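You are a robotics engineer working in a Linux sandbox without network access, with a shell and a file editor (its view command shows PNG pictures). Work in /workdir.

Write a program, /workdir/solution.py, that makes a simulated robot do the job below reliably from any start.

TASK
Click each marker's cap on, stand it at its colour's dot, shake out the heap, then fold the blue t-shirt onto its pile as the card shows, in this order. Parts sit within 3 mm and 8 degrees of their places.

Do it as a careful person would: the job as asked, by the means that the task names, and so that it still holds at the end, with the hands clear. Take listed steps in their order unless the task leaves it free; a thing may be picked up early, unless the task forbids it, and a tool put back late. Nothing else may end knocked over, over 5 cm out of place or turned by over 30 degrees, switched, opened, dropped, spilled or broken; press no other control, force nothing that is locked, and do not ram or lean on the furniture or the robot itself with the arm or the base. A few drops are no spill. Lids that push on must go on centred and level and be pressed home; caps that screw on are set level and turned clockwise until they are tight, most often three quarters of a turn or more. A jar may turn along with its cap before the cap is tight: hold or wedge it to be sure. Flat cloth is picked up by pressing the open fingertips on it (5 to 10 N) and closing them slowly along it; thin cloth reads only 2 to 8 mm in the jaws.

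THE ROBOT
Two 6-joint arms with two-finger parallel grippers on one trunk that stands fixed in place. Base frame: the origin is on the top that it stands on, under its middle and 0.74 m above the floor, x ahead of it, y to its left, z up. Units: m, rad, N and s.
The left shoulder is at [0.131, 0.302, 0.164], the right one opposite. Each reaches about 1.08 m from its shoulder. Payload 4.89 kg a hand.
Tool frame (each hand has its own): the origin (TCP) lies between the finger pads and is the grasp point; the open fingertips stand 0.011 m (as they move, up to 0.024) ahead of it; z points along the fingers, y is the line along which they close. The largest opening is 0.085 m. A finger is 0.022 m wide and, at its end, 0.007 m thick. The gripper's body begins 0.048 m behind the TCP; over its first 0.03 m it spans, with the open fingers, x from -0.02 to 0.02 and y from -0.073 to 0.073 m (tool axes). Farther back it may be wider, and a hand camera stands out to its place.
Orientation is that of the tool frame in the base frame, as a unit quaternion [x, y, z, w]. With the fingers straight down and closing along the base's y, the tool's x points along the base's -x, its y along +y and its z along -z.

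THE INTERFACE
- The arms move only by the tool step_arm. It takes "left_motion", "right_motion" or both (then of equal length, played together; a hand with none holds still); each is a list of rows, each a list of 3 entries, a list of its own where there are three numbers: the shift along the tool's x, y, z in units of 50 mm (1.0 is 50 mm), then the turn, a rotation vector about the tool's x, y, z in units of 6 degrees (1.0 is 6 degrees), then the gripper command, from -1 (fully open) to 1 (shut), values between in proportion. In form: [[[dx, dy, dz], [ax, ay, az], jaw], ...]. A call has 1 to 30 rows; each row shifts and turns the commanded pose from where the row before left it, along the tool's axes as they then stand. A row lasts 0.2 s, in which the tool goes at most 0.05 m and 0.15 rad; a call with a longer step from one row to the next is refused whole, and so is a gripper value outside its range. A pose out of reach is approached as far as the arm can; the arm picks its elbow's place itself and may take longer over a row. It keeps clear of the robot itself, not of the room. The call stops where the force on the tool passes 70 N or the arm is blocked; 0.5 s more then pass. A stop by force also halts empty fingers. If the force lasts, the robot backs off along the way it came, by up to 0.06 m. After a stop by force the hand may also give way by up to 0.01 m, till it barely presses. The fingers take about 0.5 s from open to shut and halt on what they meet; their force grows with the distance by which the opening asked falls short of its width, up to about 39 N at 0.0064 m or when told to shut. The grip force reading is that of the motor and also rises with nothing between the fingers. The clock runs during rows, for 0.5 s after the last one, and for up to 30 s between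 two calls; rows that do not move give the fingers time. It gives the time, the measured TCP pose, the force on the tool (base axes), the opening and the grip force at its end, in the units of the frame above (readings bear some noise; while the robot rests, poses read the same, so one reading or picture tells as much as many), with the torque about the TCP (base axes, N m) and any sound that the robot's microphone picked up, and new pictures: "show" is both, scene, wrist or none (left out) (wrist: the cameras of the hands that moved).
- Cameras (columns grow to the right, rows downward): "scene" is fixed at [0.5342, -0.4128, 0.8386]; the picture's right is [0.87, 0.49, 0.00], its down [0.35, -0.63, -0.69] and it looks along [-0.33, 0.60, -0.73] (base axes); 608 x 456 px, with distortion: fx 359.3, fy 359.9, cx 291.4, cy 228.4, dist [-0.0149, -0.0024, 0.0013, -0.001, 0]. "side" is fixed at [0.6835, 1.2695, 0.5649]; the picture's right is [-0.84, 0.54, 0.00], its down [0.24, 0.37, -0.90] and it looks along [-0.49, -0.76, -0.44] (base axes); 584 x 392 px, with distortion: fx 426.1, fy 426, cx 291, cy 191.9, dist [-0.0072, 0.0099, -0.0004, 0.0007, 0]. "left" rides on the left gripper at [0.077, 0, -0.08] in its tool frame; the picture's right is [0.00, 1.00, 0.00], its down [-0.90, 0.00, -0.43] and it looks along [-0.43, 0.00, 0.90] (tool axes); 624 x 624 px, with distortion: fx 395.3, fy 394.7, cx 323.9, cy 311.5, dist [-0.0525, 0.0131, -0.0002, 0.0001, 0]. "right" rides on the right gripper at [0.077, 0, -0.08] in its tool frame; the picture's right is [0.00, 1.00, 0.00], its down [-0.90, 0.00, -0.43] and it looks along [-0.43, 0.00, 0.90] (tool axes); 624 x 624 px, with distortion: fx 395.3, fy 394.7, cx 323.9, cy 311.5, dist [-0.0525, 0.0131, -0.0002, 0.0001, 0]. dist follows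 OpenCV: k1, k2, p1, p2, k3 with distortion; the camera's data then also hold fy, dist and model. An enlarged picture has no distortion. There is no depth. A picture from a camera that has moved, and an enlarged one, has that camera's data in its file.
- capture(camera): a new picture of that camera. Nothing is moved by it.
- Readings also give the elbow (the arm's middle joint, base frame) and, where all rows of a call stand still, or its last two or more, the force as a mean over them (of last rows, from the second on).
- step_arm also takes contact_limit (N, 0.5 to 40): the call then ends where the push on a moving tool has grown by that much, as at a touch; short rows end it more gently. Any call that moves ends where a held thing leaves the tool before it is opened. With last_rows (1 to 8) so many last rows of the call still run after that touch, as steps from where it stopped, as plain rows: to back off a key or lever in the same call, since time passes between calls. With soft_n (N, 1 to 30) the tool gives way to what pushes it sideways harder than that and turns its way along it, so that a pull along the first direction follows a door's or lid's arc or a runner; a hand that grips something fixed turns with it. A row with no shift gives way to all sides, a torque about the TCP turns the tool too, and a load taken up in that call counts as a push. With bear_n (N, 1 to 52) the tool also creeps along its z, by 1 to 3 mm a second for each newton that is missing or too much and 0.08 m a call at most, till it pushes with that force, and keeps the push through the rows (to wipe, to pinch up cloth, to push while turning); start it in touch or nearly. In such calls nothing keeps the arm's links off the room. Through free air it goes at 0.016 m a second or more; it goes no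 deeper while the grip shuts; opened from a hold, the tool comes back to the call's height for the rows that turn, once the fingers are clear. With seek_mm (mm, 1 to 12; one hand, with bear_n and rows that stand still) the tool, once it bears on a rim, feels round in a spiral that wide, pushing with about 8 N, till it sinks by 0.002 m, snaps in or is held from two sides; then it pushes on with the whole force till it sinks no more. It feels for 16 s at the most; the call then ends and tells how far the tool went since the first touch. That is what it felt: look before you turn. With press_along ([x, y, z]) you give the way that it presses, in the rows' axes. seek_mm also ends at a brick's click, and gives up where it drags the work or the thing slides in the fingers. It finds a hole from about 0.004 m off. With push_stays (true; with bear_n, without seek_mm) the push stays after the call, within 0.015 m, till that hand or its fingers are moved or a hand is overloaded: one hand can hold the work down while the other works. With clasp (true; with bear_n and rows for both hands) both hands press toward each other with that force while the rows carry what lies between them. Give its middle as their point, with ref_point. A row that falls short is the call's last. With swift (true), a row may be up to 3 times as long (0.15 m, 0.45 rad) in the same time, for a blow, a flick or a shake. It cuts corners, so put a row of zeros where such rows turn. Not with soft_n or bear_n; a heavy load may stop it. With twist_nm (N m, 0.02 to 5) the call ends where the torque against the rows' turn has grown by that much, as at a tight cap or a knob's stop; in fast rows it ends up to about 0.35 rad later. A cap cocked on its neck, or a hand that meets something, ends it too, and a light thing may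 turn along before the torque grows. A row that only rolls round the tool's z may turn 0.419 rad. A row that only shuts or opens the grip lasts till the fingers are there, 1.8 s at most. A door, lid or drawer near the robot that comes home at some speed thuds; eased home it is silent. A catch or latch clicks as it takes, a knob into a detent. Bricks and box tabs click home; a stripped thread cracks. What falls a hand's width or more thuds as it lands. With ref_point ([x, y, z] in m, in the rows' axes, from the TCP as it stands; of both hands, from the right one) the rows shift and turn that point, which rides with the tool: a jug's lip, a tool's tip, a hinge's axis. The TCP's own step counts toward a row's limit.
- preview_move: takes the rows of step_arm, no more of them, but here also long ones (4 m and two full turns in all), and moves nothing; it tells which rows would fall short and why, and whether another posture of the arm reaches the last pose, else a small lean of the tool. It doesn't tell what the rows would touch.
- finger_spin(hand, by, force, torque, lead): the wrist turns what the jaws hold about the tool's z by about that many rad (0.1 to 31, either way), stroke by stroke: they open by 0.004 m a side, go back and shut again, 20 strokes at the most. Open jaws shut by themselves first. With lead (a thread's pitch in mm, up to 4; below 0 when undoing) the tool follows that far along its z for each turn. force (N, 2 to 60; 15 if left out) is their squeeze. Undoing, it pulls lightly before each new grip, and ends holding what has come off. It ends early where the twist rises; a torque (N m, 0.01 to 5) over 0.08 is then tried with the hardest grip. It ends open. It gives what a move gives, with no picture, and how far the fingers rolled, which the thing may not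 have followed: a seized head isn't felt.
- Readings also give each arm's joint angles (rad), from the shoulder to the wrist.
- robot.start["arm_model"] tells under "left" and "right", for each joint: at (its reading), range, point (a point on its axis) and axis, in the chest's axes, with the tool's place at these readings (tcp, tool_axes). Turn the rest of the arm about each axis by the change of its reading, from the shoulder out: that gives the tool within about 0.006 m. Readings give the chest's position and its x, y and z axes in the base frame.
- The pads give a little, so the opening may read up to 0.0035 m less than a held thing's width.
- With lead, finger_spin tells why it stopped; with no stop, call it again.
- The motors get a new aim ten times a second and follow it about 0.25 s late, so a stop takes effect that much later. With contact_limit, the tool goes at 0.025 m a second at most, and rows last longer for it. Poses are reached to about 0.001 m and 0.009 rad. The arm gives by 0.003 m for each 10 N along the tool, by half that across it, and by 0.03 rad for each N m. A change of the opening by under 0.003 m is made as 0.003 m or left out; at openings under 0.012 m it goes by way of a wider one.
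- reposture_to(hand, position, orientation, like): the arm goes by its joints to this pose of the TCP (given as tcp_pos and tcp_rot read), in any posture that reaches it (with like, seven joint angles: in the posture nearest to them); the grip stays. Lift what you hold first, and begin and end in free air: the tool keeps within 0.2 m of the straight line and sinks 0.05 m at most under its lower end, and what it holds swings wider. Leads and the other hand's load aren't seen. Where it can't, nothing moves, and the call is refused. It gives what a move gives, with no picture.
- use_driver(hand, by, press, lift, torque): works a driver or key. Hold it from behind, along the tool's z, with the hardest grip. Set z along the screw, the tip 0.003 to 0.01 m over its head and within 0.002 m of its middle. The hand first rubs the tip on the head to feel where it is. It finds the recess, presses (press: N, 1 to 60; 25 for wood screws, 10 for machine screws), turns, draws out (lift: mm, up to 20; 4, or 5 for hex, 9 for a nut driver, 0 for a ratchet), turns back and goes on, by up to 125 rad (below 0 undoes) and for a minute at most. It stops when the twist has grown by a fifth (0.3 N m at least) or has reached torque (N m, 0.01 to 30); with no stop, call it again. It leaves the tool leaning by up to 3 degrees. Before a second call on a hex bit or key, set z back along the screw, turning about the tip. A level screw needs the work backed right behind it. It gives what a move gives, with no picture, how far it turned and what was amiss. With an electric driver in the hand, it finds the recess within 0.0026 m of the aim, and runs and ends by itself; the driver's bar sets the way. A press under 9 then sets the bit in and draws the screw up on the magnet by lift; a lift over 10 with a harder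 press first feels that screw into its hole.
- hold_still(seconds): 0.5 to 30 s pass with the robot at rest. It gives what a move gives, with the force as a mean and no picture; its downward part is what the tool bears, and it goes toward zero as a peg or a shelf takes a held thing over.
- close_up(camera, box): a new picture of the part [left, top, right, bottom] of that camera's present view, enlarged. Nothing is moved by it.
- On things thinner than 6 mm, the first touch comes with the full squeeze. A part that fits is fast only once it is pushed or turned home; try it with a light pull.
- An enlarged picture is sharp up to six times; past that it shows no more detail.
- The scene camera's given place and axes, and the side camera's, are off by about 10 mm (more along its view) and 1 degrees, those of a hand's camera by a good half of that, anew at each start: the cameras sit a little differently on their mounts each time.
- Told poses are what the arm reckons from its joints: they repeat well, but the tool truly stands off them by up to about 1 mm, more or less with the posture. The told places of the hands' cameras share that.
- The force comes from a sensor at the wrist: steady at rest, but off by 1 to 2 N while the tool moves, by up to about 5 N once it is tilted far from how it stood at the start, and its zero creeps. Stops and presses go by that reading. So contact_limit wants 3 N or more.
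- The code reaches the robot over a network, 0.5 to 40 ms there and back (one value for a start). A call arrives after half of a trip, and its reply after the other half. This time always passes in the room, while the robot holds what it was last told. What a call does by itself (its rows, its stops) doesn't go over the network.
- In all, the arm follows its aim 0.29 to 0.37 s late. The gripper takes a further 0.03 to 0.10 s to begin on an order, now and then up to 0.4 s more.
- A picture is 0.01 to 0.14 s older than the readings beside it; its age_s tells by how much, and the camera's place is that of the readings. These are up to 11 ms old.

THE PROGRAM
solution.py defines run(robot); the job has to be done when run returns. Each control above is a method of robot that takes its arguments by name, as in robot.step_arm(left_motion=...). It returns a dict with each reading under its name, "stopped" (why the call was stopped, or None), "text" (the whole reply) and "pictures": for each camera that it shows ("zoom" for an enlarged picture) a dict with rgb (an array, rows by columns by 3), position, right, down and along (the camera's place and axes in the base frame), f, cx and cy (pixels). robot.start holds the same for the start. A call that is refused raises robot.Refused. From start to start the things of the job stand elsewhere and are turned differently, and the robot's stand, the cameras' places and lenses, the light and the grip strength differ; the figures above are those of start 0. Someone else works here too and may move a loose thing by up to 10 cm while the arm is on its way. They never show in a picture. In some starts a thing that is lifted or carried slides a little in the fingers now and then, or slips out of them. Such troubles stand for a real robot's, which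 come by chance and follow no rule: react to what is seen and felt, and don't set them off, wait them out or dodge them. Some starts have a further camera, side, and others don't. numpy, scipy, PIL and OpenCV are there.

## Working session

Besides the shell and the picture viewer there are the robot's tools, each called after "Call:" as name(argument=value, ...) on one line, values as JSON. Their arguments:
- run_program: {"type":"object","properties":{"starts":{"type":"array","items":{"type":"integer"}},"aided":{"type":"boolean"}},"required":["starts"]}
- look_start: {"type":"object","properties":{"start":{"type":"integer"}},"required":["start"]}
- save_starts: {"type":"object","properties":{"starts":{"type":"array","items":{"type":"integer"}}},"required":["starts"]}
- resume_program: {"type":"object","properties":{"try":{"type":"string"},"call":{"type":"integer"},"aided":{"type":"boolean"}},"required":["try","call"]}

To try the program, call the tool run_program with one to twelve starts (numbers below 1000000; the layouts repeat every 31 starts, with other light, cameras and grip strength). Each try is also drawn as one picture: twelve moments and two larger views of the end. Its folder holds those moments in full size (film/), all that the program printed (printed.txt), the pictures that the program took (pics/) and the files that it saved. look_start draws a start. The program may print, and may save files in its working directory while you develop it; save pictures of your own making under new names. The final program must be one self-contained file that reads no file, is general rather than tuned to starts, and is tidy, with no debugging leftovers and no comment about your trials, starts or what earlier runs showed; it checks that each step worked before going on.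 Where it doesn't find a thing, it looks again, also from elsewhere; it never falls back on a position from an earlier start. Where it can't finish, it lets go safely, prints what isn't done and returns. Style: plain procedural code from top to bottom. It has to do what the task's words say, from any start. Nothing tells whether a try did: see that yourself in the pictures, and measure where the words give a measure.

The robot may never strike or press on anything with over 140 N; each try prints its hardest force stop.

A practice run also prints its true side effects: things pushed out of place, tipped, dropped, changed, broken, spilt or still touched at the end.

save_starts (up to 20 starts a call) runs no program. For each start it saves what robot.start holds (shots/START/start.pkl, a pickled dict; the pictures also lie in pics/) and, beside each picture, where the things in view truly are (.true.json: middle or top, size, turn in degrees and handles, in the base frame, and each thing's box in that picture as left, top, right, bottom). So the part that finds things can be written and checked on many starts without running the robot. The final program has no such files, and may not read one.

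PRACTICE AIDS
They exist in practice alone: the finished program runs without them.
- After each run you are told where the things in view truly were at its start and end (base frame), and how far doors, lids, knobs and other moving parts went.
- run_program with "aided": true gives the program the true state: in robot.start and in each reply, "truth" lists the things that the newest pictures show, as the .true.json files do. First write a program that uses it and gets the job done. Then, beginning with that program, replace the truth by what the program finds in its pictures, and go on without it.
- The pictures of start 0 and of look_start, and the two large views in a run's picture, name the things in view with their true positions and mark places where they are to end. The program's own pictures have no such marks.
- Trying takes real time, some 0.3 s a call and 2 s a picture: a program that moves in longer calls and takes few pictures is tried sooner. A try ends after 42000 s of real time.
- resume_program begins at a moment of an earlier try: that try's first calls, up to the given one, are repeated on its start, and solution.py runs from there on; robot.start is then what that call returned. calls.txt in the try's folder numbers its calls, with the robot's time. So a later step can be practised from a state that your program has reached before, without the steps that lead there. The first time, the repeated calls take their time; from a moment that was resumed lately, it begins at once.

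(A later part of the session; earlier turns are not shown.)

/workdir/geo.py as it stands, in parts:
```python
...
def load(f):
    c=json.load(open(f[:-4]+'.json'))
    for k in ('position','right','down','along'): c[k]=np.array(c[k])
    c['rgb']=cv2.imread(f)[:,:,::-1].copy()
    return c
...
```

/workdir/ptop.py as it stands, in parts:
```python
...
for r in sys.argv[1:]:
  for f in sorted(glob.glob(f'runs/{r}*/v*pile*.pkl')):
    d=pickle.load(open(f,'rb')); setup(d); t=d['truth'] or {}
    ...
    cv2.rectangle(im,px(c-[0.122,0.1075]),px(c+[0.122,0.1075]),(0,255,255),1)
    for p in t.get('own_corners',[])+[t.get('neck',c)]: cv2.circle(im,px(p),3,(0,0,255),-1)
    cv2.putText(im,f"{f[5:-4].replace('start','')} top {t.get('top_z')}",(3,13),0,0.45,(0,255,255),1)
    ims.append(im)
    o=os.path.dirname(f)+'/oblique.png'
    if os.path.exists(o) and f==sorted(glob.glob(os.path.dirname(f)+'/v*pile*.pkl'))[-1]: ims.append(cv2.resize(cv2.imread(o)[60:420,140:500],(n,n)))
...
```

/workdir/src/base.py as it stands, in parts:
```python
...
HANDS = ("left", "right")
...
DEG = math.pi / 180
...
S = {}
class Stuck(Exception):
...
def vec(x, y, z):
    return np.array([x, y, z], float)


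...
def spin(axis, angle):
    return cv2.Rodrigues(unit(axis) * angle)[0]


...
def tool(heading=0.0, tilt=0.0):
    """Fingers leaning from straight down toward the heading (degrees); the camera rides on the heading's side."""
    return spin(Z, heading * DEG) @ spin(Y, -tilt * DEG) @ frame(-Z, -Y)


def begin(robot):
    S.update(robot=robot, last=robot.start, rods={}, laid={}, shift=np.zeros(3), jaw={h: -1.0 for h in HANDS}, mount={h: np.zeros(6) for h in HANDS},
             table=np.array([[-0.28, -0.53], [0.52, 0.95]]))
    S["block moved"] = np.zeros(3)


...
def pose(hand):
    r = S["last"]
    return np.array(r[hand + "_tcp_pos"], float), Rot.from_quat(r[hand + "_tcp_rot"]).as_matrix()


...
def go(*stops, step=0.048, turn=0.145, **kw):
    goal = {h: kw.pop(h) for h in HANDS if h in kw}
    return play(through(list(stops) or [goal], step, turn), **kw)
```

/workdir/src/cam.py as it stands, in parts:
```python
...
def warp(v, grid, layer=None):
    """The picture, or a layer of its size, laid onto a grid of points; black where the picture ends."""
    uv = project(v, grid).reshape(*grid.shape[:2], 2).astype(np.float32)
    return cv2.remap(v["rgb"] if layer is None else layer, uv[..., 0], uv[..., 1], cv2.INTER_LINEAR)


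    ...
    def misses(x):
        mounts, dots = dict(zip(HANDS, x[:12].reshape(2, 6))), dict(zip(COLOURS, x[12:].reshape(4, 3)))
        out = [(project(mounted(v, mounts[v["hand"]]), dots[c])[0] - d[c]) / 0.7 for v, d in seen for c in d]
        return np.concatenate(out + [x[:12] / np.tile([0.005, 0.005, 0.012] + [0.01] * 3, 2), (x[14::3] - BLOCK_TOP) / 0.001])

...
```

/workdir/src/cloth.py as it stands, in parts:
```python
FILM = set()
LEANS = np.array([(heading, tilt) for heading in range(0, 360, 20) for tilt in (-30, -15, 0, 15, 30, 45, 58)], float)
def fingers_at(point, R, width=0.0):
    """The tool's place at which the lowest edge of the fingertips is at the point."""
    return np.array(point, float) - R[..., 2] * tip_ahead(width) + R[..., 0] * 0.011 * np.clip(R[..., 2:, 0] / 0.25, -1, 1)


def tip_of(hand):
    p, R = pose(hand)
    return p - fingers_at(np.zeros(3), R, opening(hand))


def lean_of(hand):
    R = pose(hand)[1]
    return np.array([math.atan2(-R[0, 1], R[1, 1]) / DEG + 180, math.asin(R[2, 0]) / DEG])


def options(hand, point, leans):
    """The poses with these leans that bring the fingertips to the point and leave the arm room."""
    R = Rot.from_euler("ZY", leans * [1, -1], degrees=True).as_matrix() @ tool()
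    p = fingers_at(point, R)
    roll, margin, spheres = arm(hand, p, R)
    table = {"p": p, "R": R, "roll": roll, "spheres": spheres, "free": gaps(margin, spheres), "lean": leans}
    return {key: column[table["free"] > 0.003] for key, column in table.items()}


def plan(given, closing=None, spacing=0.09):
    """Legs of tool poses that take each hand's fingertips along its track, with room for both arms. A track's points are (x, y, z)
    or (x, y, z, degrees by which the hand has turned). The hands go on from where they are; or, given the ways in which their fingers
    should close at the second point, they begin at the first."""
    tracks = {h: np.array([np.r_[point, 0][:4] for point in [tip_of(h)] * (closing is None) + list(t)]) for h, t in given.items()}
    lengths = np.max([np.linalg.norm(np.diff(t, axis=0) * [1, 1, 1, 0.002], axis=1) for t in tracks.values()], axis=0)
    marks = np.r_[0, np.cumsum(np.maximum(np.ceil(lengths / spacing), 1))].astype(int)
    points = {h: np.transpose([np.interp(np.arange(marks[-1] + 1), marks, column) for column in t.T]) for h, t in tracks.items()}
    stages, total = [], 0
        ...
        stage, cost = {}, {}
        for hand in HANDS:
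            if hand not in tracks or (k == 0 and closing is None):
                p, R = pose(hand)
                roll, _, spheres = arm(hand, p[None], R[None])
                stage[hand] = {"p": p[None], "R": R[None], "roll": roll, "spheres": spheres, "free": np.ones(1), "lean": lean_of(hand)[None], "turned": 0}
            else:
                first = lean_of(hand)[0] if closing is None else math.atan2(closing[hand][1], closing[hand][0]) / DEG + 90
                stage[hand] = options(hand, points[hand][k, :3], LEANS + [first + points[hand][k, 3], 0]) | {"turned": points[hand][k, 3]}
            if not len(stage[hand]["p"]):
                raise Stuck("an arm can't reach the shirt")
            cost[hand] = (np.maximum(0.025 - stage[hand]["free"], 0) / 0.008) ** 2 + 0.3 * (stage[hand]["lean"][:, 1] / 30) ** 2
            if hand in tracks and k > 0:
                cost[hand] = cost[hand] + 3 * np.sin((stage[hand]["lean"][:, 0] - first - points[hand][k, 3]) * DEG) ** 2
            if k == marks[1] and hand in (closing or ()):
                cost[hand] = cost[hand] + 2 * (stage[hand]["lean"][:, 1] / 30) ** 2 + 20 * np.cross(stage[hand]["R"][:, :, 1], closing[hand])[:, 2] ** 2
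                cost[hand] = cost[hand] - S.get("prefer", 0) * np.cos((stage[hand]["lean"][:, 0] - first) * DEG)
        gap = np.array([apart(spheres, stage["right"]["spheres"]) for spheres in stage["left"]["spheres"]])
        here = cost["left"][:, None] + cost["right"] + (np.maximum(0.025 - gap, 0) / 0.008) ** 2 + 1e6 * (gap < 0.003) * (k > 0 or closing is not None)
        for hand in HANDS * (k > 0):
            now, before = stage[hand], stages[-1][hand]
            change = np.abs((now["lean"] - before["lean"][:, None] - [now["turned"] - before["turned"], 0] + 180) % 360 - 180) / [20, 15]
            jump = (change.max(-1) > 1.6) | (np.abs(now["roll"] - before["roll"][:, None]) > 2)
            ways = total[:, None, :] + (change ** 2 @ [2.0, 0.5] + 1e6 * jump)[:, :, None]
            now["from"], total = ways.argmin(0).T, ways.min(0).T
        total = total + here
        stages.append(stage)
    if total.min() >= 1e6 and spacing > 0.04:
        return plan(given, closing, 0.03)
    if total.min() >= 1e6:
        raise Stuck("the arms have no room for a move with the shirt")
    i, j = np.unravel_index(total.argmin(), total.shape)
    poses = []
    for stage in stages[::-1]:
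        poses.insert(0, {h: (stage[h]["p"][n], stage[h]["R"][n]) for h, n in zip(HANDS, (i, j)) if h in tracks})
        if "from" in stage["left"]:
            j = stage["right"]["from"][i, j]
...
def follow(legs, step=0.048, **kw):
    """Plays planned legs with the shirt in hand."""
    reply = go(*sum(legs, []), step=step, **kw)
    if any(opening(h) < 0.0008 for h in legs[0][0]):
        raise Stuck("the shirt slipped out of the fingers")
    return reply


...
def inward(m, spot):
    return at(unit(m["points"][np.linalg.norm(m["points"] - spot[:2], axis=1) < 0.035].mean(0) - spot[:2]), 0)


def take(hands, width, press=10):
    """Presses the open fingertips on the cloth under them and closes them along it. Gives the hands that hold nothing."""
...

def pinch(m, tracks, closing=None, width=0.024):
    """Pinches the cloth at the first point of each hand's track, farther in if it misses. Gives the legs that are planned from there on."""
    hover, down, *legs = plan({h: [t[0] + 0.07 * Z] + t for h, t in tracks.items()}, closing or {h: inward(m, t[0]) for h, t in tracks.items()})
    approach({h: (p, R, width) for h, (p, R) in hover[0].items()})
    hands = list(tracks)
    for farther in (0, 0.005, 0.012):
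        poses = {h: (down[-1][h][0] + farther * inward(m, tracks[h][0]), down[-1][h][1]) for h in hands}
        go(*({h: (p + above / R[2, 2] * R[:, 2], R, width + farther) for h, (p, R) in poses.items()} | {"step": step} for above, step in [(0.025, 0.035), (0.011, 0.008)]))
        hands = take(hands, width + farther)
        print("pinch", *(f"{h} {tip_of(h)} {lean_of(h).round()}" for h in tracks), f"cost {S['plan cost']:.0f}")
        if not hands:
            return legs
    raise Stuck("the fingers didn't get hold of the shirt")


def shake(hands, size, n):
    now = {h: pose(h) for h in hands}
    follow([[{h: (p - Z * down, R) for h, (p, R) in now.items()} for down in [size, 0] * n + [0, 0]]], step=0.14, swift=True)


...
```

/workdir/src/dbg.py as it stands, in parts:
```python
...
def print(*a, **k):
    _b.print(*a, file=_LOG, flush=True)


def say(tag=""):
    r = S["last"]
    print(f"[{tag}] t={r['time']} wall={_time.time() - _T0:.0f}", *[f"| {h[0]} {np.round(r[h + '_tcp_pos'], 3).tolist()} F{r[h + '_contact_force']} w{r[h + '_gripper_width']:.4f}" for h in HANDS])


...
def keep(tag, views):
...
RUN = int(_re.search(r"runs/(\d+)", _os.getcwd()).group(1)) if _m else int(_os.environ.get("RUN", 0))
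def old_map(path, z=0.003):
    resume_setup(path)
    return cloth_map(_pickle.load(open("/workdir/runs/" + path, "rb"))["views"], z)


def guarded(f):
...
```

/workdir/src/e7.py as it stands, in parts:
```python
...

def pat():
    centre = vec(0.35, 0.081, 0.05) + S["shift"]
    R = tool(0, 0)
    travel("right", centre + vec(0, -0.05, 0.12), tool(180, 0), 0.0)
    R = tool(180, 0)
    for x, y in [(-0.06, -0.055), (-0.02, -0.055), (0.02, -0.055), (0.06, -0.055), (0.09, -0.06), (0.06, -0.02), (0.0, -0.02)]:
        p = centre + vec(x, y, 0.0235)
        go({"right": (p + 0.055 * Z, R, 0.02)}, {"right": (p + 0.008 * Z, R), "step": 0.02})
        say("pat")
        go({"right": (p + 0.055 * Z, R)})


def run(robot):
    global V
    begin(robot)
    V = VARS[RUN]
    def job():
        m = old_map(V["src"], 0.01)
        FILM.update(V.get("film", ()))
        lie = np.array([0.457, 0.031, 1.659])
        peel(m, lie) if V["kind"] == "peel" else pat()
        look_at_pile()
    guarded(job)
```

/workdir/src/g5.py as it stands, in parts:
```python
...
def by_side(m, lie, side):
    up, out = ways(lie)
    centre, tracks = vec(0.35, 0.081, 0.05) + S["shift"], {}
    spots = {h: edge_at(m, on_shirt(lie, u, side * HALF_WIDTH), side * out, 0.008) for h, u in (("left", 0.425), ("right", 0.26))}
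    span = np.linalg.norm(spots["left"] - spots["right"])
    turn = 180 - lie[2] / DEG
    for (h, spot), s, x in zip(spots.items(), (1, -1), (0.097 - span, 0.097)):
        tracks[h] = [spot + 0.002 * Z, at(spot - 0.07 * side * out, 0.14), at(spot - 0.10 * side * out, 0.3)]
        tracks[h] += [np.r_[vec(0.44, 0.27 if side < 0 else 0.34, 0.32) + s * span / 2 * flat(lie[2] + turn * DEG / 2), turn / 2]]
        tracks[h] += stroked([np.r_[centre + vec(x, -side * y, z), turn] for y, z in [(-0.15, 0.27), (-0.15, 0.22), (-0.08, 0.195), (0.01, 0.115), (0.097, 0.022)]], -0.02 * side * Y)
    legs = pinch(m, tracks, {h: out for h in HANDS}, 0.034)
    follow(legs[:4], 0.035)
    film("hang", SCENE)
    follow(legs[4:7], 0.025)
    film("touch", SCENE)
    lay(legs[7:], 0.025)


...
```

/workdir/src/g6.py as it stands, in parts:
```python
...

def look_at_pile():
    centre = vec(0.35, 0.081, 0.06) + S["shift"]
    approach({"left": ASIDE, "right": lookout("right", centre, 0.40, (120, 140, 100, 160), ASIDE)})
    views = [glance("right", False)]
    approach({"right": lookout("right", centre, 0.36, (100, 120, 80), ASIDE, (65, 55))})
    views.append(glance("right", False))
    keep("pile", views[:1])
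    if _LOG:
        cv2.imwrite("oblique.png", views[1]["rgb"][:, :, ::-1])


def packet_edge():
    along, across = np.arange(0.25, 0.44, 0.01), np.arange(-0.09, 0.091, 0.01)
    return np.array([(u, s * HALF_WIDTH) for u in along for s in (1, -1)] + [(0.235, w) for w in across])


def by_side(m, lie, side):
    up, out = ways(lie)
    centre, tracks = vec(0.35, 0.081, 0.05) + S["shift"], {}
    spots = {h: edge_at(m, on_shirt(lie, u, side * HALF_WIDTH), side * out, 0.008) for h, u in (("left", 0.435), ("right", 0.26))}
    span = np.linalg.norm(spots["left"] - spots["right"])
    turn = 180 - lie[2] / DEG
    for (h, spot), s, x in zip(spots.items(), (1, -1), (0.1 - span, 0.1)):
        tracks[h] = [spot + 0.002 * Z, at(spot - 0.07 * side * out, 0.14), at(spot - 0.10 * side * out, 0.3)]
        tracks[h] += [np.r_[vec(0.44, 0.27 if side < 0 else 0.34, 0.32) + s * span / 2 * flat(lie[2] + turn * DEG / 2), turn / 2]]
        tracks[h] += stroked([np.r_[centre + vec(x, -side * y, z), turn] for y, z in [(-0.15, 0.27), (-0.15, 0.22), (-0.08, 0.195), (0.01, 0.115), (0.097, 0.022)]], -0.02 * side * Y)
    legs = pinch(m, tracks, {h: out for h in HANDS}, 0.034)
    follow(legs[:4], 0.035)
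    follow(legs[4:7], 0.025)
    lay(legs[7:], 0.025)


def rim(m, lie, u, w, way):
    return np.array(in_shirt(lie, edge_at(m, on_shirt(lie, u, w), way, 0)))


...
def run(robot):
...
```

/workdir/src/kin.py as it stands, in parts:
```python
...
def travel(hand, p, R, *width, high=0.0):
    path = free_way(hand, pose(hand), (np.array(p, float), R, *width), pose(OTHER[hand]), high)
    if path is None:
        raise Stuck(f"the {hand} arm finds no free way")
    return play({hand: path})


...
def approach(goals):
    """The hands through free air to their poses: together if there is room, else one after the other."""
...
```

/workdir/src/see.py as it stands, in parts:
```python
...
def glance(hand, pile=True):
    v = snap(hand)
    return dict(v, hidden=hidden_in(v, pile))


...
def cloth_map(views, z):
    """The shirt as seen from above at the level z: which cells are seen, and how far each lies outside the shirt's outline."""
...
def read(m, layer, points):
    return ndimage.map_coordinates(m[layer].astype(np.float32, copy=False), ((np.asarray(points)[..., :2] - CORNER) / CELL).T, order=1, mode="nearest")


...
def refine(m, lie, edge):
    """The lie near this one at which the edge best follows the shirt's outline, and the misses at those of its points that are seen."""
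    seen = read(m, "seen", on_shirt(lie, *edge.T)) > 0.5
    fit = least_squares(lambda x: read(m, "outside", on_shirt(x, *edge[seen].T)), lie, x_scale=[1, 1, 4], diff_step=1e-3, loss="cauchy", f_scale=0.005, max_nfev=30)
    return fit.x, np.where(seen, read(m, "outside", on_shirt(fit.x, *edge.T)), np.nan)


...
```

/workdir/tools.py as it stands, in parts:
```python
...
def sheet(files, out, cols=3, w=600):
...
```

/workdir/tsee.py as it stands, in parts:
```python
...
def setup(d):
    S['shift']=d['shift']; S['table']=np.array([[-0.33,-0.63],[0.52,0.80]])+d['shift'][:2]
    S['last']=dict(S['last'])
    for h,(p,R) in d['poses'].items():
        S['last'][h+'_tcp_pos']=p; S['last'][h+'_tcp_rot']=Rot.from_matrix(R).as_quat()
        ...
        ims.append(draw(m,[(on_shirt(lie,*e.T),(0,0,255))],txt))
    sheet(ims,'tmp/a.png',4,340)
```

Call:
resume_program(try="050_start0", call=88, aided=true)

```text
start 0: the program ran to its end; ended at 272 s after 49 calls; force stops 0; side effects: none; picture: runs/063_start0/film.png
truly, at the start (base frame, m): red marker middle [0.34, -0.121, 0.017], turned 105.0 degrees; yellow marker middle [0.45, -0.121, 0.017], turned 105.0 degrees; green marker middle [0.285, -0.121, 0.017], turned 105.0 degrees; purple marker middle [0.395, -0.121, 0.017], turned 105.0 degrees; red marker cap middle [0.172, -0.002, 0.019], turned 171.0 degrees; yellow marker cap middle [0.1, -0.115, 0.019], turned -92.0 degrees; green marker cap middle [0.25, -0.17, 0.019], turned -82.0 degrees; purple marker cap middle [0.097, -0.161, 0.019], turned 22.0 degrees; blue t-shirt middle [0.051, 0.949, -0.005], its own corners (two of the hem, then the upper outer ends) [[0.031, 0.87, -0.038], [0.028, 0.948, -0.039], [0.151, 0.946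, -0.039], [-0.032, 0.903, -0.037]], the middle of its top edge [0.12, 1.029, -0.038], 17% lying open; folded blue t-shirt middle [0.35, 0.081, 0.04], turned 91.0 degrees; folded blue t-shirt middle [0.342, 0.076, 0.019], turned 89.0 degrees; class board middle [0.285, -0.002, 0.011], turned 90.0 degrees
truly, at the end (base frame, m): red marker middle [0.34, -0.121, 0.017], turned 104.0 degrees; yellow marker middle [0.45, -0.121, 0.017], turned 104.0 degrees; green marker middle [0.285, -0.121, 0.017], turned 104.0 degrees; purple marker middle [0.395, -0.121, 0.017], turned 104.0 degrees; red marker cap middle [0.172, 0.0, 0.019], turned 88.0 degrees; yellow marker cap middle [0.098, -0.115, 0.019], turned -175.0 degrees; green marker cap middle [0.248, -0.171, 0.019], turned -167.0 degrees; purple marker cap middle [0.097, -0.158, 0.018], turned 102.0 degrees; blue t-shirt middle [0.363, 0.075, 0.063], its own corners (two of the hem, then the upper outer ends) [[0.27, -0.043, 0.044], [0.281, 0.151, 0.054], [0.365, 0.054, 0.065], [0.338, 0.055, 0.051]], the middle of its top edge [0.23, 0.078, 0.051], 32% lying open; class board middle [0.285, -0.002, 0.011], turned 90.0 degrees; folded blue t-shirt middle [0.35, 0.081, 0.04], turned 91.0 degrees; folded blue t-shirt middle [0.342, 0.076, 0.019], turned 89.0 degrees; marker block middle [0.127, 0.108, 0.029], turned 90.0 degrees
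```

```bash
cd /workdir && cat > all.py <<'EOF'
"""all.py run...: per run one row: top views of the kept stages, the pile view and the oblique view"""
from tsee import *
import os
n=310; rows=[]; only=os.environ.get('ONLY','')
for r in sys.argv[1:]:
  for dr in sorted(glob.glob(f'runs/{r}*')):
    ims=[]
    for f in sorted(glob.glob(dr+'/v*.pkl')):
        tag=os.path.basename(f)[4:-4]
        if (only and not any(o in tag for o in only.split(','))) or (not only and tag in ('dragged','hang','heap','tail')): continue
        d=pickle.load(open(f,'rb')); setup(d); t=d['truth'] or {}; pile='pile' in tag; size=''
        if pile: c,half,z=np.array([0.35,0.081])+d['shift'][:2],0.17,0.07
        else:
            m=cloth_map(d['views'][::-1],0.005)
            if m is None: continue
            c=(m['points'].min(0)+m['points'].max(0))/2; half=max(np.ptp(m['points'],axis=0).max()/2+0.02,0.16); z=0.005
            rr=cv2.minAreaRect((m['points']*1000).astype(np.float32)); size=f" {min(rr[1]):.0f}x{max(rr[1]):.0f}"
        g=np.dstack([*np.meshgrid(c[0]+np.linspace(-half,half,n),c[1]+np.linspace(-half,half,n),indexing='ij'),np.full((n,n),z)])
        im=np.zeros((n,n,3),np.uint8)
        for v in d['views'][::-1 if pile else 1]:
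            ok=warp(v,g,255-255*v['hidden']*(not pile))==255; im[ok]=warp(v,g)[ok]
        im=np.ascontiguousarray(im[:,:,::-1]); px=lambda p: tuple(int(x) for x in (((np.array(p[:2])-c)/half/2+0.5)*n)[::-1])
        if pile: cv2.rectangle(im,px(c-[0.122,0.1075]),px(c+[0.122,0.1075]),(0,255,255),1)
        for p in t.get('own_corners',[])[:2]+[t.get('neck',c)]: cv2.circle(im,px(p),2,(0,0,255),-1)
        for k,s in enumerate([f[5:-4].replace('start',''),f"top {t.get('top_z')} open {t.get('lies_open')}{size}"]): cv2.putText(im,s,(3,12+13*k),0,0.4,(0,255,255),1)
        ims.append(im)
    if os.path.exists(dr+'/oblique.png') and (not only or 'pile' in only): ims.append(cv2.resize(cv2.imread(dr+'/oblique.png')[60:420,140:500],(n,n),interpolation=cv2.INTER_AREA))
    rows.append(ims)
W=int(os.environ.get('W',0)) or min(max(len(r) for r in rows),6)
blank=np.zeros((n,n,3),np.uint8)
flat_=sum(rows,[]) if os.environ.get('W') else sum([r+[blank]*(-len(r)%W) for r in rows],[])
flat_+=[blank]*(-len(flat_)%W)
cv2.imwrite('tmp/a.png',np.vstack([np.hstack(flat_[i:i+W]) for i in range(0,len(flat_),W)]))
EOF
python all.py 062 063; python - <<'EOF'
import cv2,numpy as np
a=cv2.imread('/workdir/tmp/a.png'); L=[cv2.imread(f'/workdir/runs/{r}_start0/sheet.png')[:520] for r in ('062','063')]; 
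L=[np.hstack([x[:260,520:],x[260:520,:520]]) for x in L]+[a]
w=max(x.shape[1] for x in L); cv2.imwrite('/workdir/tmp/a.png',np.vstack([np.pad(x,((0,0),(0,w-x.shape[1]),(0,0))) for x in L]))
EOF
grep -hv leans runs/06[23]*/log.txt | cut -c1-260
```

```text
[took] t=186.7 wall=40 | l [0.432, 0.32, 0.03] F[0.3, 2.1, 5.7] w0.0276 | r [0.257, 0.287, 0.029] F[1.3, 0.1, 3.9] w0.0281
[took] t=195.3 wall=217 | l [0.431, 0.319, 0.03] F[-1.8, 1.1, 11.5] w0.0044 | r [0.256, 0.291, 0.029] F[2.1, 1.4, 11.9] w0.0023
pinch right [0.255 0.292 0.003] [143.  30.] left [0.434 0.323 0.004] [233.  15.] cost 22
[dragged] t=200.0 wall=317 | l [0.492, 0.275, 0.232] F[-0.1, 0.7, -0.7] w0.0023 | r [0.32, 0.225, 0.228] F[0.5, -0.6, -0.4] w0.0021
   truth dragged {'corners': [[0.518, 0.254, 0.024], [0.439, 0.49, 0.006], [0.285, 0.473, 0.002], [0.337, 0.182, 0.061]], 'top_z': 0.215, 'own_corners': [[0.458, 0.285, 0.211], [0.325, 0.261, 0.183], [0.412, 0.335, 0.013], [0.363, 0.399, 0.037]], 'lies_open': 
dragged [0.474 0.02  1.85 ] 0.0014145837631076574 [0.342 0.478 0.   ]
   truth over l [0.442 0.464 0.024] [144.  30.] r [0.265 0.414 0.026] [294. -30.] [[0.406, 0.471, 0.019], [0.289, 0.451, 0.014]] [0.344, 0.479, 0.002] 0.056
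   truth back l [0.463 0.448 0.069] [144.  30.] r [0.276 0.39  0.07 ] [294. -30.] [[0.409, 0.472, 0.01], [0.293, 0.449, 0.009]] [0.344, 0.479, 0.002] 0.05
[half] t=218.7 wall=479 | l [-0.099, 0.901, 0.3] F[0.3, 0.4, -0.1] w0.0851 | r [0.32, 0.33, 0.389] F[0.0, 0.2, -0.1] w0.0849
   truth half {'corners': [[0.499, 0.283, 0.035], [0.438, 0.492, 0.005], [0.245, 0.446, 0.019], [0.316, 0.233, 0.017]], 'top_z': 0.05, 'own_corners': [[0.409, 0.472, 0.01], [0.293, 0.449, 0.009], [0.409, 0.338, 0.013], [0.358, 0.406, 0.02]], 'lies_open': 0.28,
[0.485 0.027 1.866] 0.9824561403508771
[took] t=237.3 wall=539 | l [0.266, 0.411, 0.033] F[2.3, -0.9, 5.5] w0.0347 | r [0.316, 0.251, 0.033] F[1.3, 0.4, 3.2] w0.0340
[took] t=244.4 wall=715 | l [0.267, 0.412, 0.033] F[2.5, 1.8, 11.6] w0.0044 | r [0.318, 0.253, 0.032] F[2.5, 0.6, 10.6] w0.0037
pinch left [0.265 0.414 0.007] [127.  30.] right [0.319 0.249 0.007] [287. -15.] cost 13
[pile] t=279.7 wall=1031 | l [-0.102, 0.898, 0.3] F[-0.1, -0.2, -0.1] w0.0851 | r [0.393, -0.172, 0.163] F[0.3, 0.9, 1.5] w0.0851
   truth pile {'corners': [[0.53, -0.035, 0.038], [0.476, 0.171, 0.077], [0.24, 0.193, 0.049], [0.26, -0.053, 0.026]], 'top_z': 0.1, 'own_corners': [[0.257, -0.041, 0.025], [0.257, 0.137, 0.057], [0.443, -0.006, 0.059], [0.52, 0.06, 0.002]], 'lies_open': 0.38,
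[took] t=188.5 wall=51 | l [0.434, 0.321, 0.028] F[0.3, 0.4, 6.4] w0.0276 | r [0.254, 0.286, 0.029] F[0.4, -0.3, 3.7] w0.0276
[took] t=196.0 wall=152 | l [0.434, 0.321, 0.028] F[-2.0, -0.5, 8.4] w0.0039 | r [0.254, 0.288, 0.027] F[2.0, -1.0, 9.9] w0.0016
pinch right [0.254 0.29  0.001] [113.  30.] left [0.434 0.321 0.005] [264.   0.] cost 17
[dragged] t=200.9 wall=216 | l [0.491, 0.274, 0.232] F[0.2, 0.6, -0.7] w0.0039 | r [0.32, 0.226, 0.229] F[0.6, -0.3, -0.8] w0.0016
   truth dragged {'corners': [[0.529, 0.261, 0.033], [0.466, 0.495, 0.006], [0.312, 0.487, 0.002], [0.338, 0.192, 0.066]], 'top_z': 0.218, 'own_corners': [[0.461, 0.271, 0.214], [0.325, 0.281, 0.176], [0.43, 0.342, 0.013], [0.385, 0.408, 0.037]], 'lies_open': 
dragged [0.466 0.021 1.78 ] 0.0017882633952854261 [0.367 0.486 0.   ]
   truth over l [0.465 0.466 0.026] [124.   0.] r [0.286 0.427 0.026] [294. -30.] [[0.478, 0.478, 0.007], [0.334, 0.412, 0.027]] [0.372, 0.491, 0.002] 0.051
   truth back l [0.464 0.466 0.079] [124.   0.] r [0.296 0.403 0.071] [294. -30.] [[0.481, 0.479, 0.01], [0.334, 0.411, 0.025]] [0.372, 0.491, 0.002] 0.049
[half] t=218.5 wall=344 | l [-0.1, 0.901, 0.301] F[0.8, 0.5, -0.5] w0.0851 | r [0.32, 0.331, 0.389] F[0.6, 0.1, -0.2] w0.0851
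   truth half {'corners': [[0.516, 0.279, 0.03], [0.49, 0.482, 0.015], [0.269, 0.443, 0.015], [0.328, 0.241, 0.02]], 'top_z': 0.049, 'own_corners': [[0.481, 0.479, 0.01], [0.334, 0.411, 0.025], [0.428, 0.347, 0.011], [0.385, 0.42, 0.027]], 'lies_open': 0.3, 'n
[0.464 0.018 1.74 ] 0.5964912280701754
[took] t=234.8 wall=395 | l [0.282, 0.424, 0.031] F[0.0, 1.7, 3.2] w0.0340 | r [0.327, 0.262, 0.032] F[0.1, -1.7, 7.7] w0.0345
[took] t=241.7 wall=500 | l [0.282, 0.425, 0.031] F[-0.5, 0.7, 10.4] w0.0032 | r [0.328, 0.264, 0.032] F[2.5, 0.7, 9.4] w0.0055
pinch left [0.283 0.429 0.005] [ 80. -15.] right [0.329 0.26  0.007] [99. 15.] cost 11
[pile] t=271.7 wall=720 | l [-0.098, 0.9, 0.3] F[0.2, 0.2, -0.1] w0.0849 | r [0.395, -0.171, 0.163] F[0.1, 0.7, 1.3] w0.0849
   truth pile {'corners': [[0.441, -0.035, 0.055], [0.461, 0.196, 0.067], [0.259, 0.211, 0.029], [0.266, -0.05, 0.064]], 'top_z': 0.089, 'own_corners': [[0.27, -0.043, 0.044], [0.281, 0.151, 0.054], [0.365, 0.054, 0.065], [0.338, 0.055, 0.051]], 'lies_open': 0
```

View /workdir/tmp/a.png

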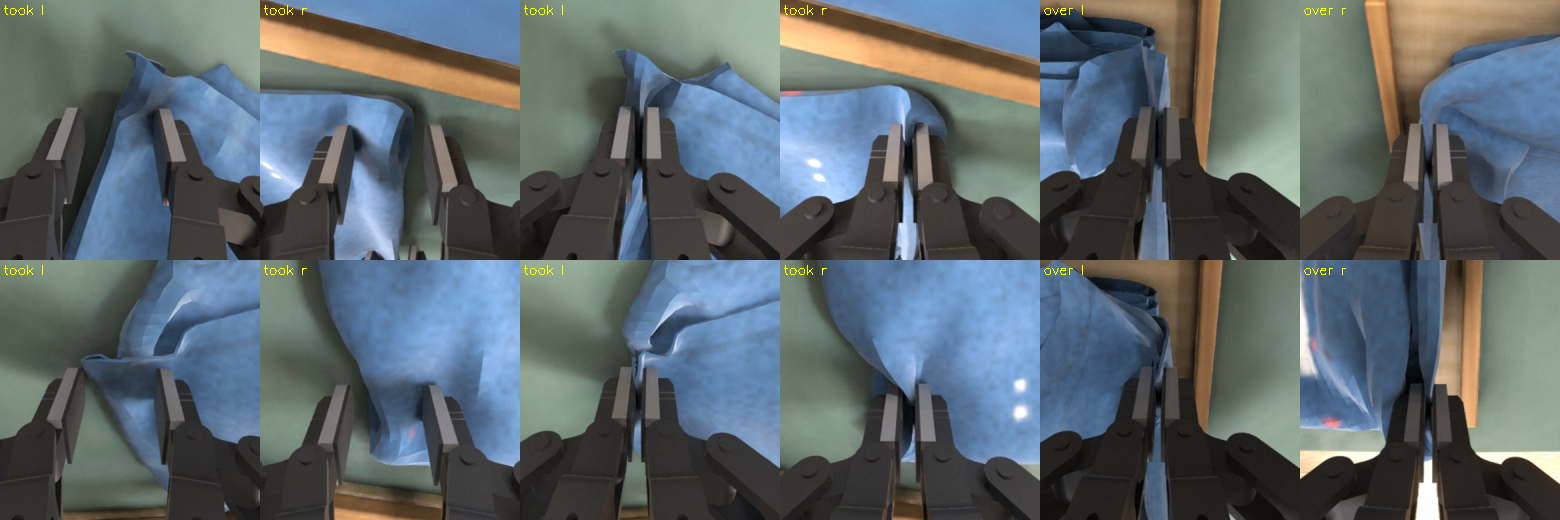

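```bash
cd /workdir; python - <<'EOF'
import cv2,numpy as np
L=[cv2.imread(f'/workdir/runs/{r}_start0/sheet.png') for r in ('062','063')]
def tiles(x): return [x[i:i+260,j:j+260] for i in range(0,x.shape[0],260) for j in range(0,1560,260)]
rows=[np.hstack(tiles(x)[8:14]) for x in L]
cv2.imwrite('/workdir/tmp/a.png',np.vstack(rows))
EOF
sed -n '/^10[0-9] /,$p' runs/062_start0/calls.txt | tr '\n' ';'
```

```text
100 200.0 s capture;101 200.0 s capture;102 205.2 s step_arm;103 205.2 s capture;104 205.2 s capture;105 205.2 s capture;106 207.3 s step_arm;107 207.3 s capture;108 207.3 s capture;109 207.3 s capture;110 212.2 s step_arm;111 212.2 s capture;112 215.4 s step_arm;113 218.7 s step_arm;114 218.7 s capture;115 228.4 s step_arm;116 234.5 s step_arm;117 236.1 s step_arm;118 237.3 s step_arm;119 237.3 s capture;120 237.3 s capture;121 244.4 s step_arm;122 244.4 s capture;123 244.4 s capture;124 251.1 s step_arm;125 252.6 s step_arm;126 255.4 s step_arm;127 257.2 s step_arm;128 257.2 s capture;129 257.3 s capture;130 259.3 s step_arm;131 266.4 s step_arm;132 269.6 s step_arm;133 276.2 s step_arm;134 277.0 s step_arm;135 277.0 s capture;136 279.7 s step_arm;137 279.7 s capture;
```

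View /workdir/tmp/a.png

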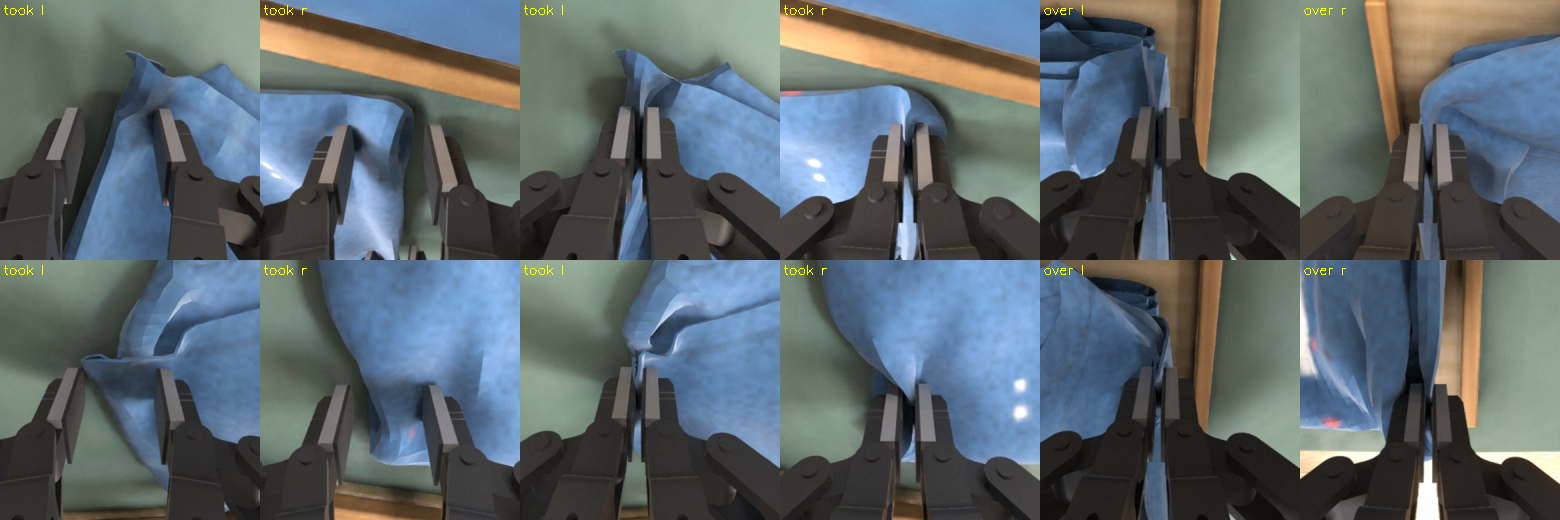

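```bash
cd /workdir && python - <<'EOF'
s=open('src/cloth.py').read()
old=s[s.index('def pinch('):s.index('def shake(')]
new='''def pinch(m, tracks, closing=None, width=0.024, thick=0.0):
    """Pinches the cloth's edge at the first point of each hand's track, farther in if it misses. The hand leans so that the outer finger
    reaches the table while the inner one presses on so thick a stack. Gives the legs that are planned from there on."""
    hover, down, *legs = plan({h: [t[0] + 0.07 * Z] + t for h, t in tracks.items()}, closing or {h: inward(m, t[0]) for h, t in tracks.items()})
    approach({h: (p, R, width) for h, (p, R) in hover[0].items()})
    hands = list(tracks)
    for farther in (0, 0.005, 0.012):
        poses = {}
        for hand in hands:
            R, way = down[-1][hand][1], inward(m, tracks[hand][0])
            R = spin(np.cross(R[:, 1], Z) * np.sign(R[:, 1] @ way), thick / width) @ R
            poses[hand] = fingers_at(tracks[hand][0] + farther * way, R), R
        go(*({h: (p + above / R[2, 2] * R[:, 2], R, width + farther) for h, (p, R) in poses.items()} | {"step": step} for above, step in [(0.025, 0.035), (0.011, 0.008)]))
        hands = take(hands, width + farther)
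        print("pinch", *(f"{h} {tip_of(h)} {lean_of(h).round()} y {pose(h)[1][:, 1]}" for h in tracks), f"cost {S['plan cost']:.0f}")
        if not hands:
            return legs
    raise Stuck("the fingers didn't get hold of the shirt")


'''
open('src/cloth.py','w').write(s.replace(old,new))
g=open('src/g6.py').read()
head='''
SRC = "062_start0/v02_half.pkl"
VARS = {64: dict(thick=0.006, width=0.038, depth=0.008, film=HANDS), 65: dict(thick=0.006, width=0.046, depth=0.014, film=HANDS)}
SCENE = [("scene", (230, 60, 530, 360))]


'''
body=g[g.index('def look_at_pile'):g.index('def rim(')].replace('side * out, 0.008)','side * out, V["depth"])').replace('HANDS}, 0.034)','HANDS}, V["width"], V["thick"])').replace('("left", 0.435)','("left", 0.425)')
body=body.replace('''    follow(legs[:4], 0.035)
''','''    follow(legs[:1], 0.03)
    keep("lifted", [glance(h) for h in HANDS])
    follow(legs[1:4], 0.035)
''')
tail='''def pat():
    centre = vec(0.35, 0.081, 0.05) + S["shift"]
    R = tool(180, 0)
    travel("right", centre + vec(0, -0.05, 0.12), R, 0.05)
    for x, y in [(-0.06, -0.05), (-0.01, -0.05), (0.04, -0.05), (0.09, -0.05), (0.09, 0.05), (0.04, 0.05), (-0.01, 0.05), (-0.06, 0.05)]:
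        p = centre + vec(x, y, 0.02)
        go({"right": (p + 0.05 * Z, R, 0.045)}, {"right": (p + 0.012 * Z, R), "step": 0.02})
        say("pat")
        go({"right": (p + 0.05 * Z, R)})


def run(robot):
    global V
    begin(robot)
    V = VARS[RUN]
    def job():
        m = old_map(SRC, 0.01)
        FILM.update(V.get("film", ()))
        lie, miss = refine(m, np.array([0.485, 0.027, 1.866]), packet_edge())
        by_side(m, lie, -1)
        look_at_pile()
        if RUN == 64:
            pat()
            look_at_pile()
    guarded(job)
'''
open('src/g7.py','w').write(head+body+tail)
EOF
./mk.sh base.py kin.py cam.py dbg.py rods.py markers.py cloth.py see.py fold.py g7.py && python dry3.py 062_start0/v02_half.pkl 64 65 | cut -c1-330
```

```text
!! call 4 (4 rows) close {('left', 'gaps'): (-0.014, 3)} {'left': [0.26, 0.4, 0.04], 'right': [0.31, 0.25, 0.04]}
!! call 5 (3 rows) close {('left', 'gaps'): (-0.014, 0)} {'left': [0.26, 0.4, 0.04], 'right': [0.31, 0.25, 0.04]}
!! call 6 (4 rows) close {('left', 'gaps'): (-0.014, 0)} {'left': [0.26, 0.4, 0.04], 'right': [0.31, 0.25, 0.04]}
!! pinch left [0.267 0.401 0.013] [127.  15.] y [0.79  0.593 0.157] right [0.317 0.244 0.013] [287. -15.] y [-0.945 -0.287 -0.157] cost 13
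!! call 7 (7 rows) close {('left', 'gaps'): (-0.001, 0)} {'left': [0.33, 0.42, 0.16], 'right': [0.38, 0.27, 0.17]}
!! time 74.9
!! call 4 (4 rows) close {('left', 'gaps'): (-0.004, 3)} {'left': [0.27, 0.4, 0.04], 'right': [0.32, 0.25, 0.04]}
!! call 5 (3 rows) close {('left', 'gaps'): (-0.004, 0)} {'left': [0.27, 0.4, 0.04], 'right': [0.32, 0.25, 0.04]}
!! call 6 (4 rows) close {('left', 'gaps'): (-0.004, 0)} {'left': [0.27, 0.4, 0.04], 'right': [0.32, 0.25, 0.04]}
!! pinch left [0.273 0.403 0.013] [127.  15.] y [0.793 0.595 0.13 ] right [0.323 0.246 0.013] [287. -15.] y [-0.949 -0.288 -0.13 ] cost 11
!! time 49.0
```

```bash
cd /workdir && python - <<'EOF'
s=open('src/cloth.py').read()
s=s.replace('''                cost[hand] = cost[hand] - S.get("prefer", 0) * np.cos((stage[hand]["lean"][:, 0] - first) * DEG)
''','')
s=s.replace('def options(hand, point, leans):','def options(hand, point, leans, sway):').replace('R = Rot.from_euler("ZY", leans','R = sway @ Rot.from_euler("ZY", leans')
s=s.replace('def plan(given, closing=None, spacing=0.09):','def plan(given, closing=None, slant=0.0, spacing=0.09):').replace('return plan(given, closing, 0.03)','return plan(given, closing, slant, 0.03)')
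s=s.replace('''                stage[hand] = options(hand, points[hand][k, :3], LEANS + [first + points[hand][k, 3], 0])''','''                sway = spin(np.cross(Z, closing[hand]), slant) if closing and k <= marks[1] else np.eye(3)
                stage[hand] = options(hand, points[hand][k, :3], LEANS + [first + points[hand][k, 3], 0], sway)''')
s=s.replace('closing or {h: inward(m, t[0]) for h, t in tracks.items()})','closing or {h: -inward(m, t[0]) for h, t in tracks.items()}, thick / width)')
old=s[s.index('        poses = {}\n'):s.index('        go(*({h: (p + above')]
s=s.replace(old,'        poses = {h: (down[-1][h][0] + farther * inward(m, tracks[h][0]), down[-1][h][1]) for h in hands}\n')
open('src/cloth.py','w').write(s)
EOF
sed -i 's/{h: out for h in HANDS}, V/{h: side * out for h in HANDS}, V/' src/g7.py
./mk.sh base.py kin.py cam.py dbg.py rods.py markers.py cloth.py see.py fold.py g7.py && python dry3.py 062_start0/v02_half.pkl 64 65 | cut -c1-330
```

```text
!! call 5 (4 rows) close {('left', 'other'): (0.003, 1), ('right', 'other'): (0.003, 1)} {'left': [0.27, 0.4, 0.04], 'right': [0.31, 0.25, 0.04]}
!! pinch left [0.269 0.399 0.013] [127.  27.] y [0.789 0.597 0.148] right [0.317 0.244 0.013] [287. -15.] y [-0.945 -0.287 -0.157] cost 17
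!! time 75.4
!! call 4 (4 rows) close {('left', 'other'): (0.003, 1), ('right', 'other'): (0.003, 1)} {'left': [0.27, 0.4, 0.04], 'right': [0.32, 0.25, 0.04]}
!! pinch left [0.275 0.401 0.013] [127.  27.] y [0.792 0.598 0.122] right [0.323 0.246 0.013] [287. -15.] y [-0.949 -0.288 -0.13 ] cost 17
!! time 49.0
```

Call:
resume_program(try="062_start0", call=114, aided=true)

```text
start 0: the program ran to its end; ended at 310 s after 48 calls; force stops 0; side effects: none; picture: runs/064_start0/film.png
truly, at the start (base frame, m): red marker middle [0.34, -0.121, 0.017], turned 105.0 degrees; yellow marker middle [0.45, -0.121, 0.017], turned 105.0 degrees; green marker middle [0.285, -0.121, 0.017], turned 105.0 degrees; purple marker middle [0.395, -0.121, 0.017], turned 105.0 degrees; red marker cap middle [0.172, -0.002, 0.019], turned 171.0 degrees; yellow marker cap middle [0.1, -0.115, 0.019], turned -92.0 degrees; green marker cap middle [0.25, -0.17, 0.019], turned -82.0 degrees; purple marker cap middle [0.097, -0.161, 0.019], turned 22.0 degrees; blue t-shirt middle [0.051, 0.949, -0.005], its own corners (two of the hem, then the upper outer ends) [[0.031, 0.87, -0.038], [0.028, 0.948, -0.039], [0.151, 0.946, -0.039], [-0.032, 0.903, -0.037]], the middle of its top edge [0.12, 1.029, -0.038], 17% lying open; folded blue t-shirt middle [0.35, 0.081, 0.04], turned 91.0 degrees; folded blue t-shirt middle [0.342, 0.076, 0.019], turned 89.0 degrees; class board middle [0.285, -0.002, 0.011], turned 90.0 degrees
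truly, at the end (base frame, m): red marker middle [0.34, -0.121, 0.017], turned 104.0 degrees; yellow marker middle [0.45, -0.121, 0.017], turned 104.0 degrees; green marker middle [0.285, -0.121, 0.017], turned 104.0 degrees; purple marker middle [0.395, -0.121, 0.017], turned 104.0 degrees; red marker cap middle [0.172, 0.0, 0.019], turned 88.0 degrees; yellow marker cap middle [0.098, -0.115, 0.019], turned -175.0 degrees; green marker cap middle [0.248, -0.171, 0.019], turned -167.0 degrees; purple marker cap middle [0.097, -0.158, 0.018], turned 102.0 degrees; blue t-shirt middle [0.415, 0.059, 0.051], its own corners (two of the hem, then the upper outer ends) [[0.321, -0.027, 0.08], [0.266, 0.133, 0.058], [0.436, 0.018, 0.055], [0.487, -0.002, 0.002]], the middle of its top edge [0.396, -0.046, 0.047], 34% lying open; class board middle [0.285, -0.002, 0.011], turned 90.0 degrees; folded blue t-shirt middle [0.351, 0.078, 0.04], turned 91.0 degrees; folded blue t-shirt middle [0.342, 0.076, 0.019], turned 89.0 degrees; marker block middle [0.127, 0.108, 0.029], turned 90.0 degrees
```

Call:
resume_program(try="062_start0", call=114, aided=true)

```text
start 0: the program ran to its end; ended at 284 s after 26 calls; force stops 0; side effects: none; picture: runs/065_start0/film.png
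truly, at the start (base frame, m): red marker middle [0.34, -0.121, 0.017], turned 105.0 degrees; yellow marker middle [0.45, -0.121, 0.017], turned 105.0 degrees; green marker middle [0.285, -0.121, 0.017], turned 105.0 degrees; purple marker middle [0.395, -0.121, 0.017], turned 105.0 degrees; red marker cap middle [0.172, -0.002, 0.019], turned 171.0 degrees; yellow marker cap middle [0.1, -0.115, 0.019], turned -92.0 degrees; green marker cap middle [0.25, -0.17, 0.019], turned -82.0 degrees; purple marker cap middle [0.097, -0.161, 0.019], turned 22.0 degrees; blue t-shirt middle [0.051, 0.949, -0.005], its own corners (two of the hem, then the upper outer ends) [[0.031, 0.87, -0.038], [0.028, 0.948, -0.039], [0.151, 0.946, -0.039], [-0.032, 0.903, -0.037]], the middle of its top edge [0.12, 1.029, -0.038], 17% lying open; folded blue t-shirt middle [0.35, 0.081, 0.04], turned 91.0 degrees; folded blue t-shirt middle [0.342, 0.076, 0.019], turned 89.0 degrees; class board middle [0.285, -0.002, 0.011], turned 90.0 degrees
truly, at the end (base frame, m): red marker middle [0.34, -0.121, 0.017], turned 104.0 degrees; yellow marker middle [0.45, -0.121, 0.017], turned 104.0 degrees; green marker middle [0.285, -0.121, 0.017], turned 104.0 degrees; purple marker middle [0.395, -0.121, 0.017], turned 104.0 degrees; red marker cap middle [0.172, 0.0, 0.019], turned 88.0 degrees; yellow marker cap middle [0.098, -0.115, 0.019], turned -175.0 degrees; green marker cap middle [0.248, -0.171, 0.019], turned -167.0 degrees; purple marker cap middle [0.097, -0.158, 0.018], turned 102.0 degrees; blue t-shirt middle [0.367, 0.089, 0.058], its own corners (two of the hem, then the upper outer ends) [[0.243, -0.027, 0.048], [0.273, 0.148, 0.069], [0.393, 0.086, 0.055], [0.366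, 0.038, 0.051]], the middle of its top edge [0.251, 0.084, 0.057], 33% lying open; class board middle [0.285, -0.002, 0.011], turned 90.0 degrees; folded blue t-shirt middle [0.351, 0.078, 0.04], turned 91.0 degrees; folded blue t-shirt middle [0.342, 0.076, 0.019], turned 89.0 degrees; marker block middle [0.127, 0.108, 0.029], turned 90.0 degrees
```

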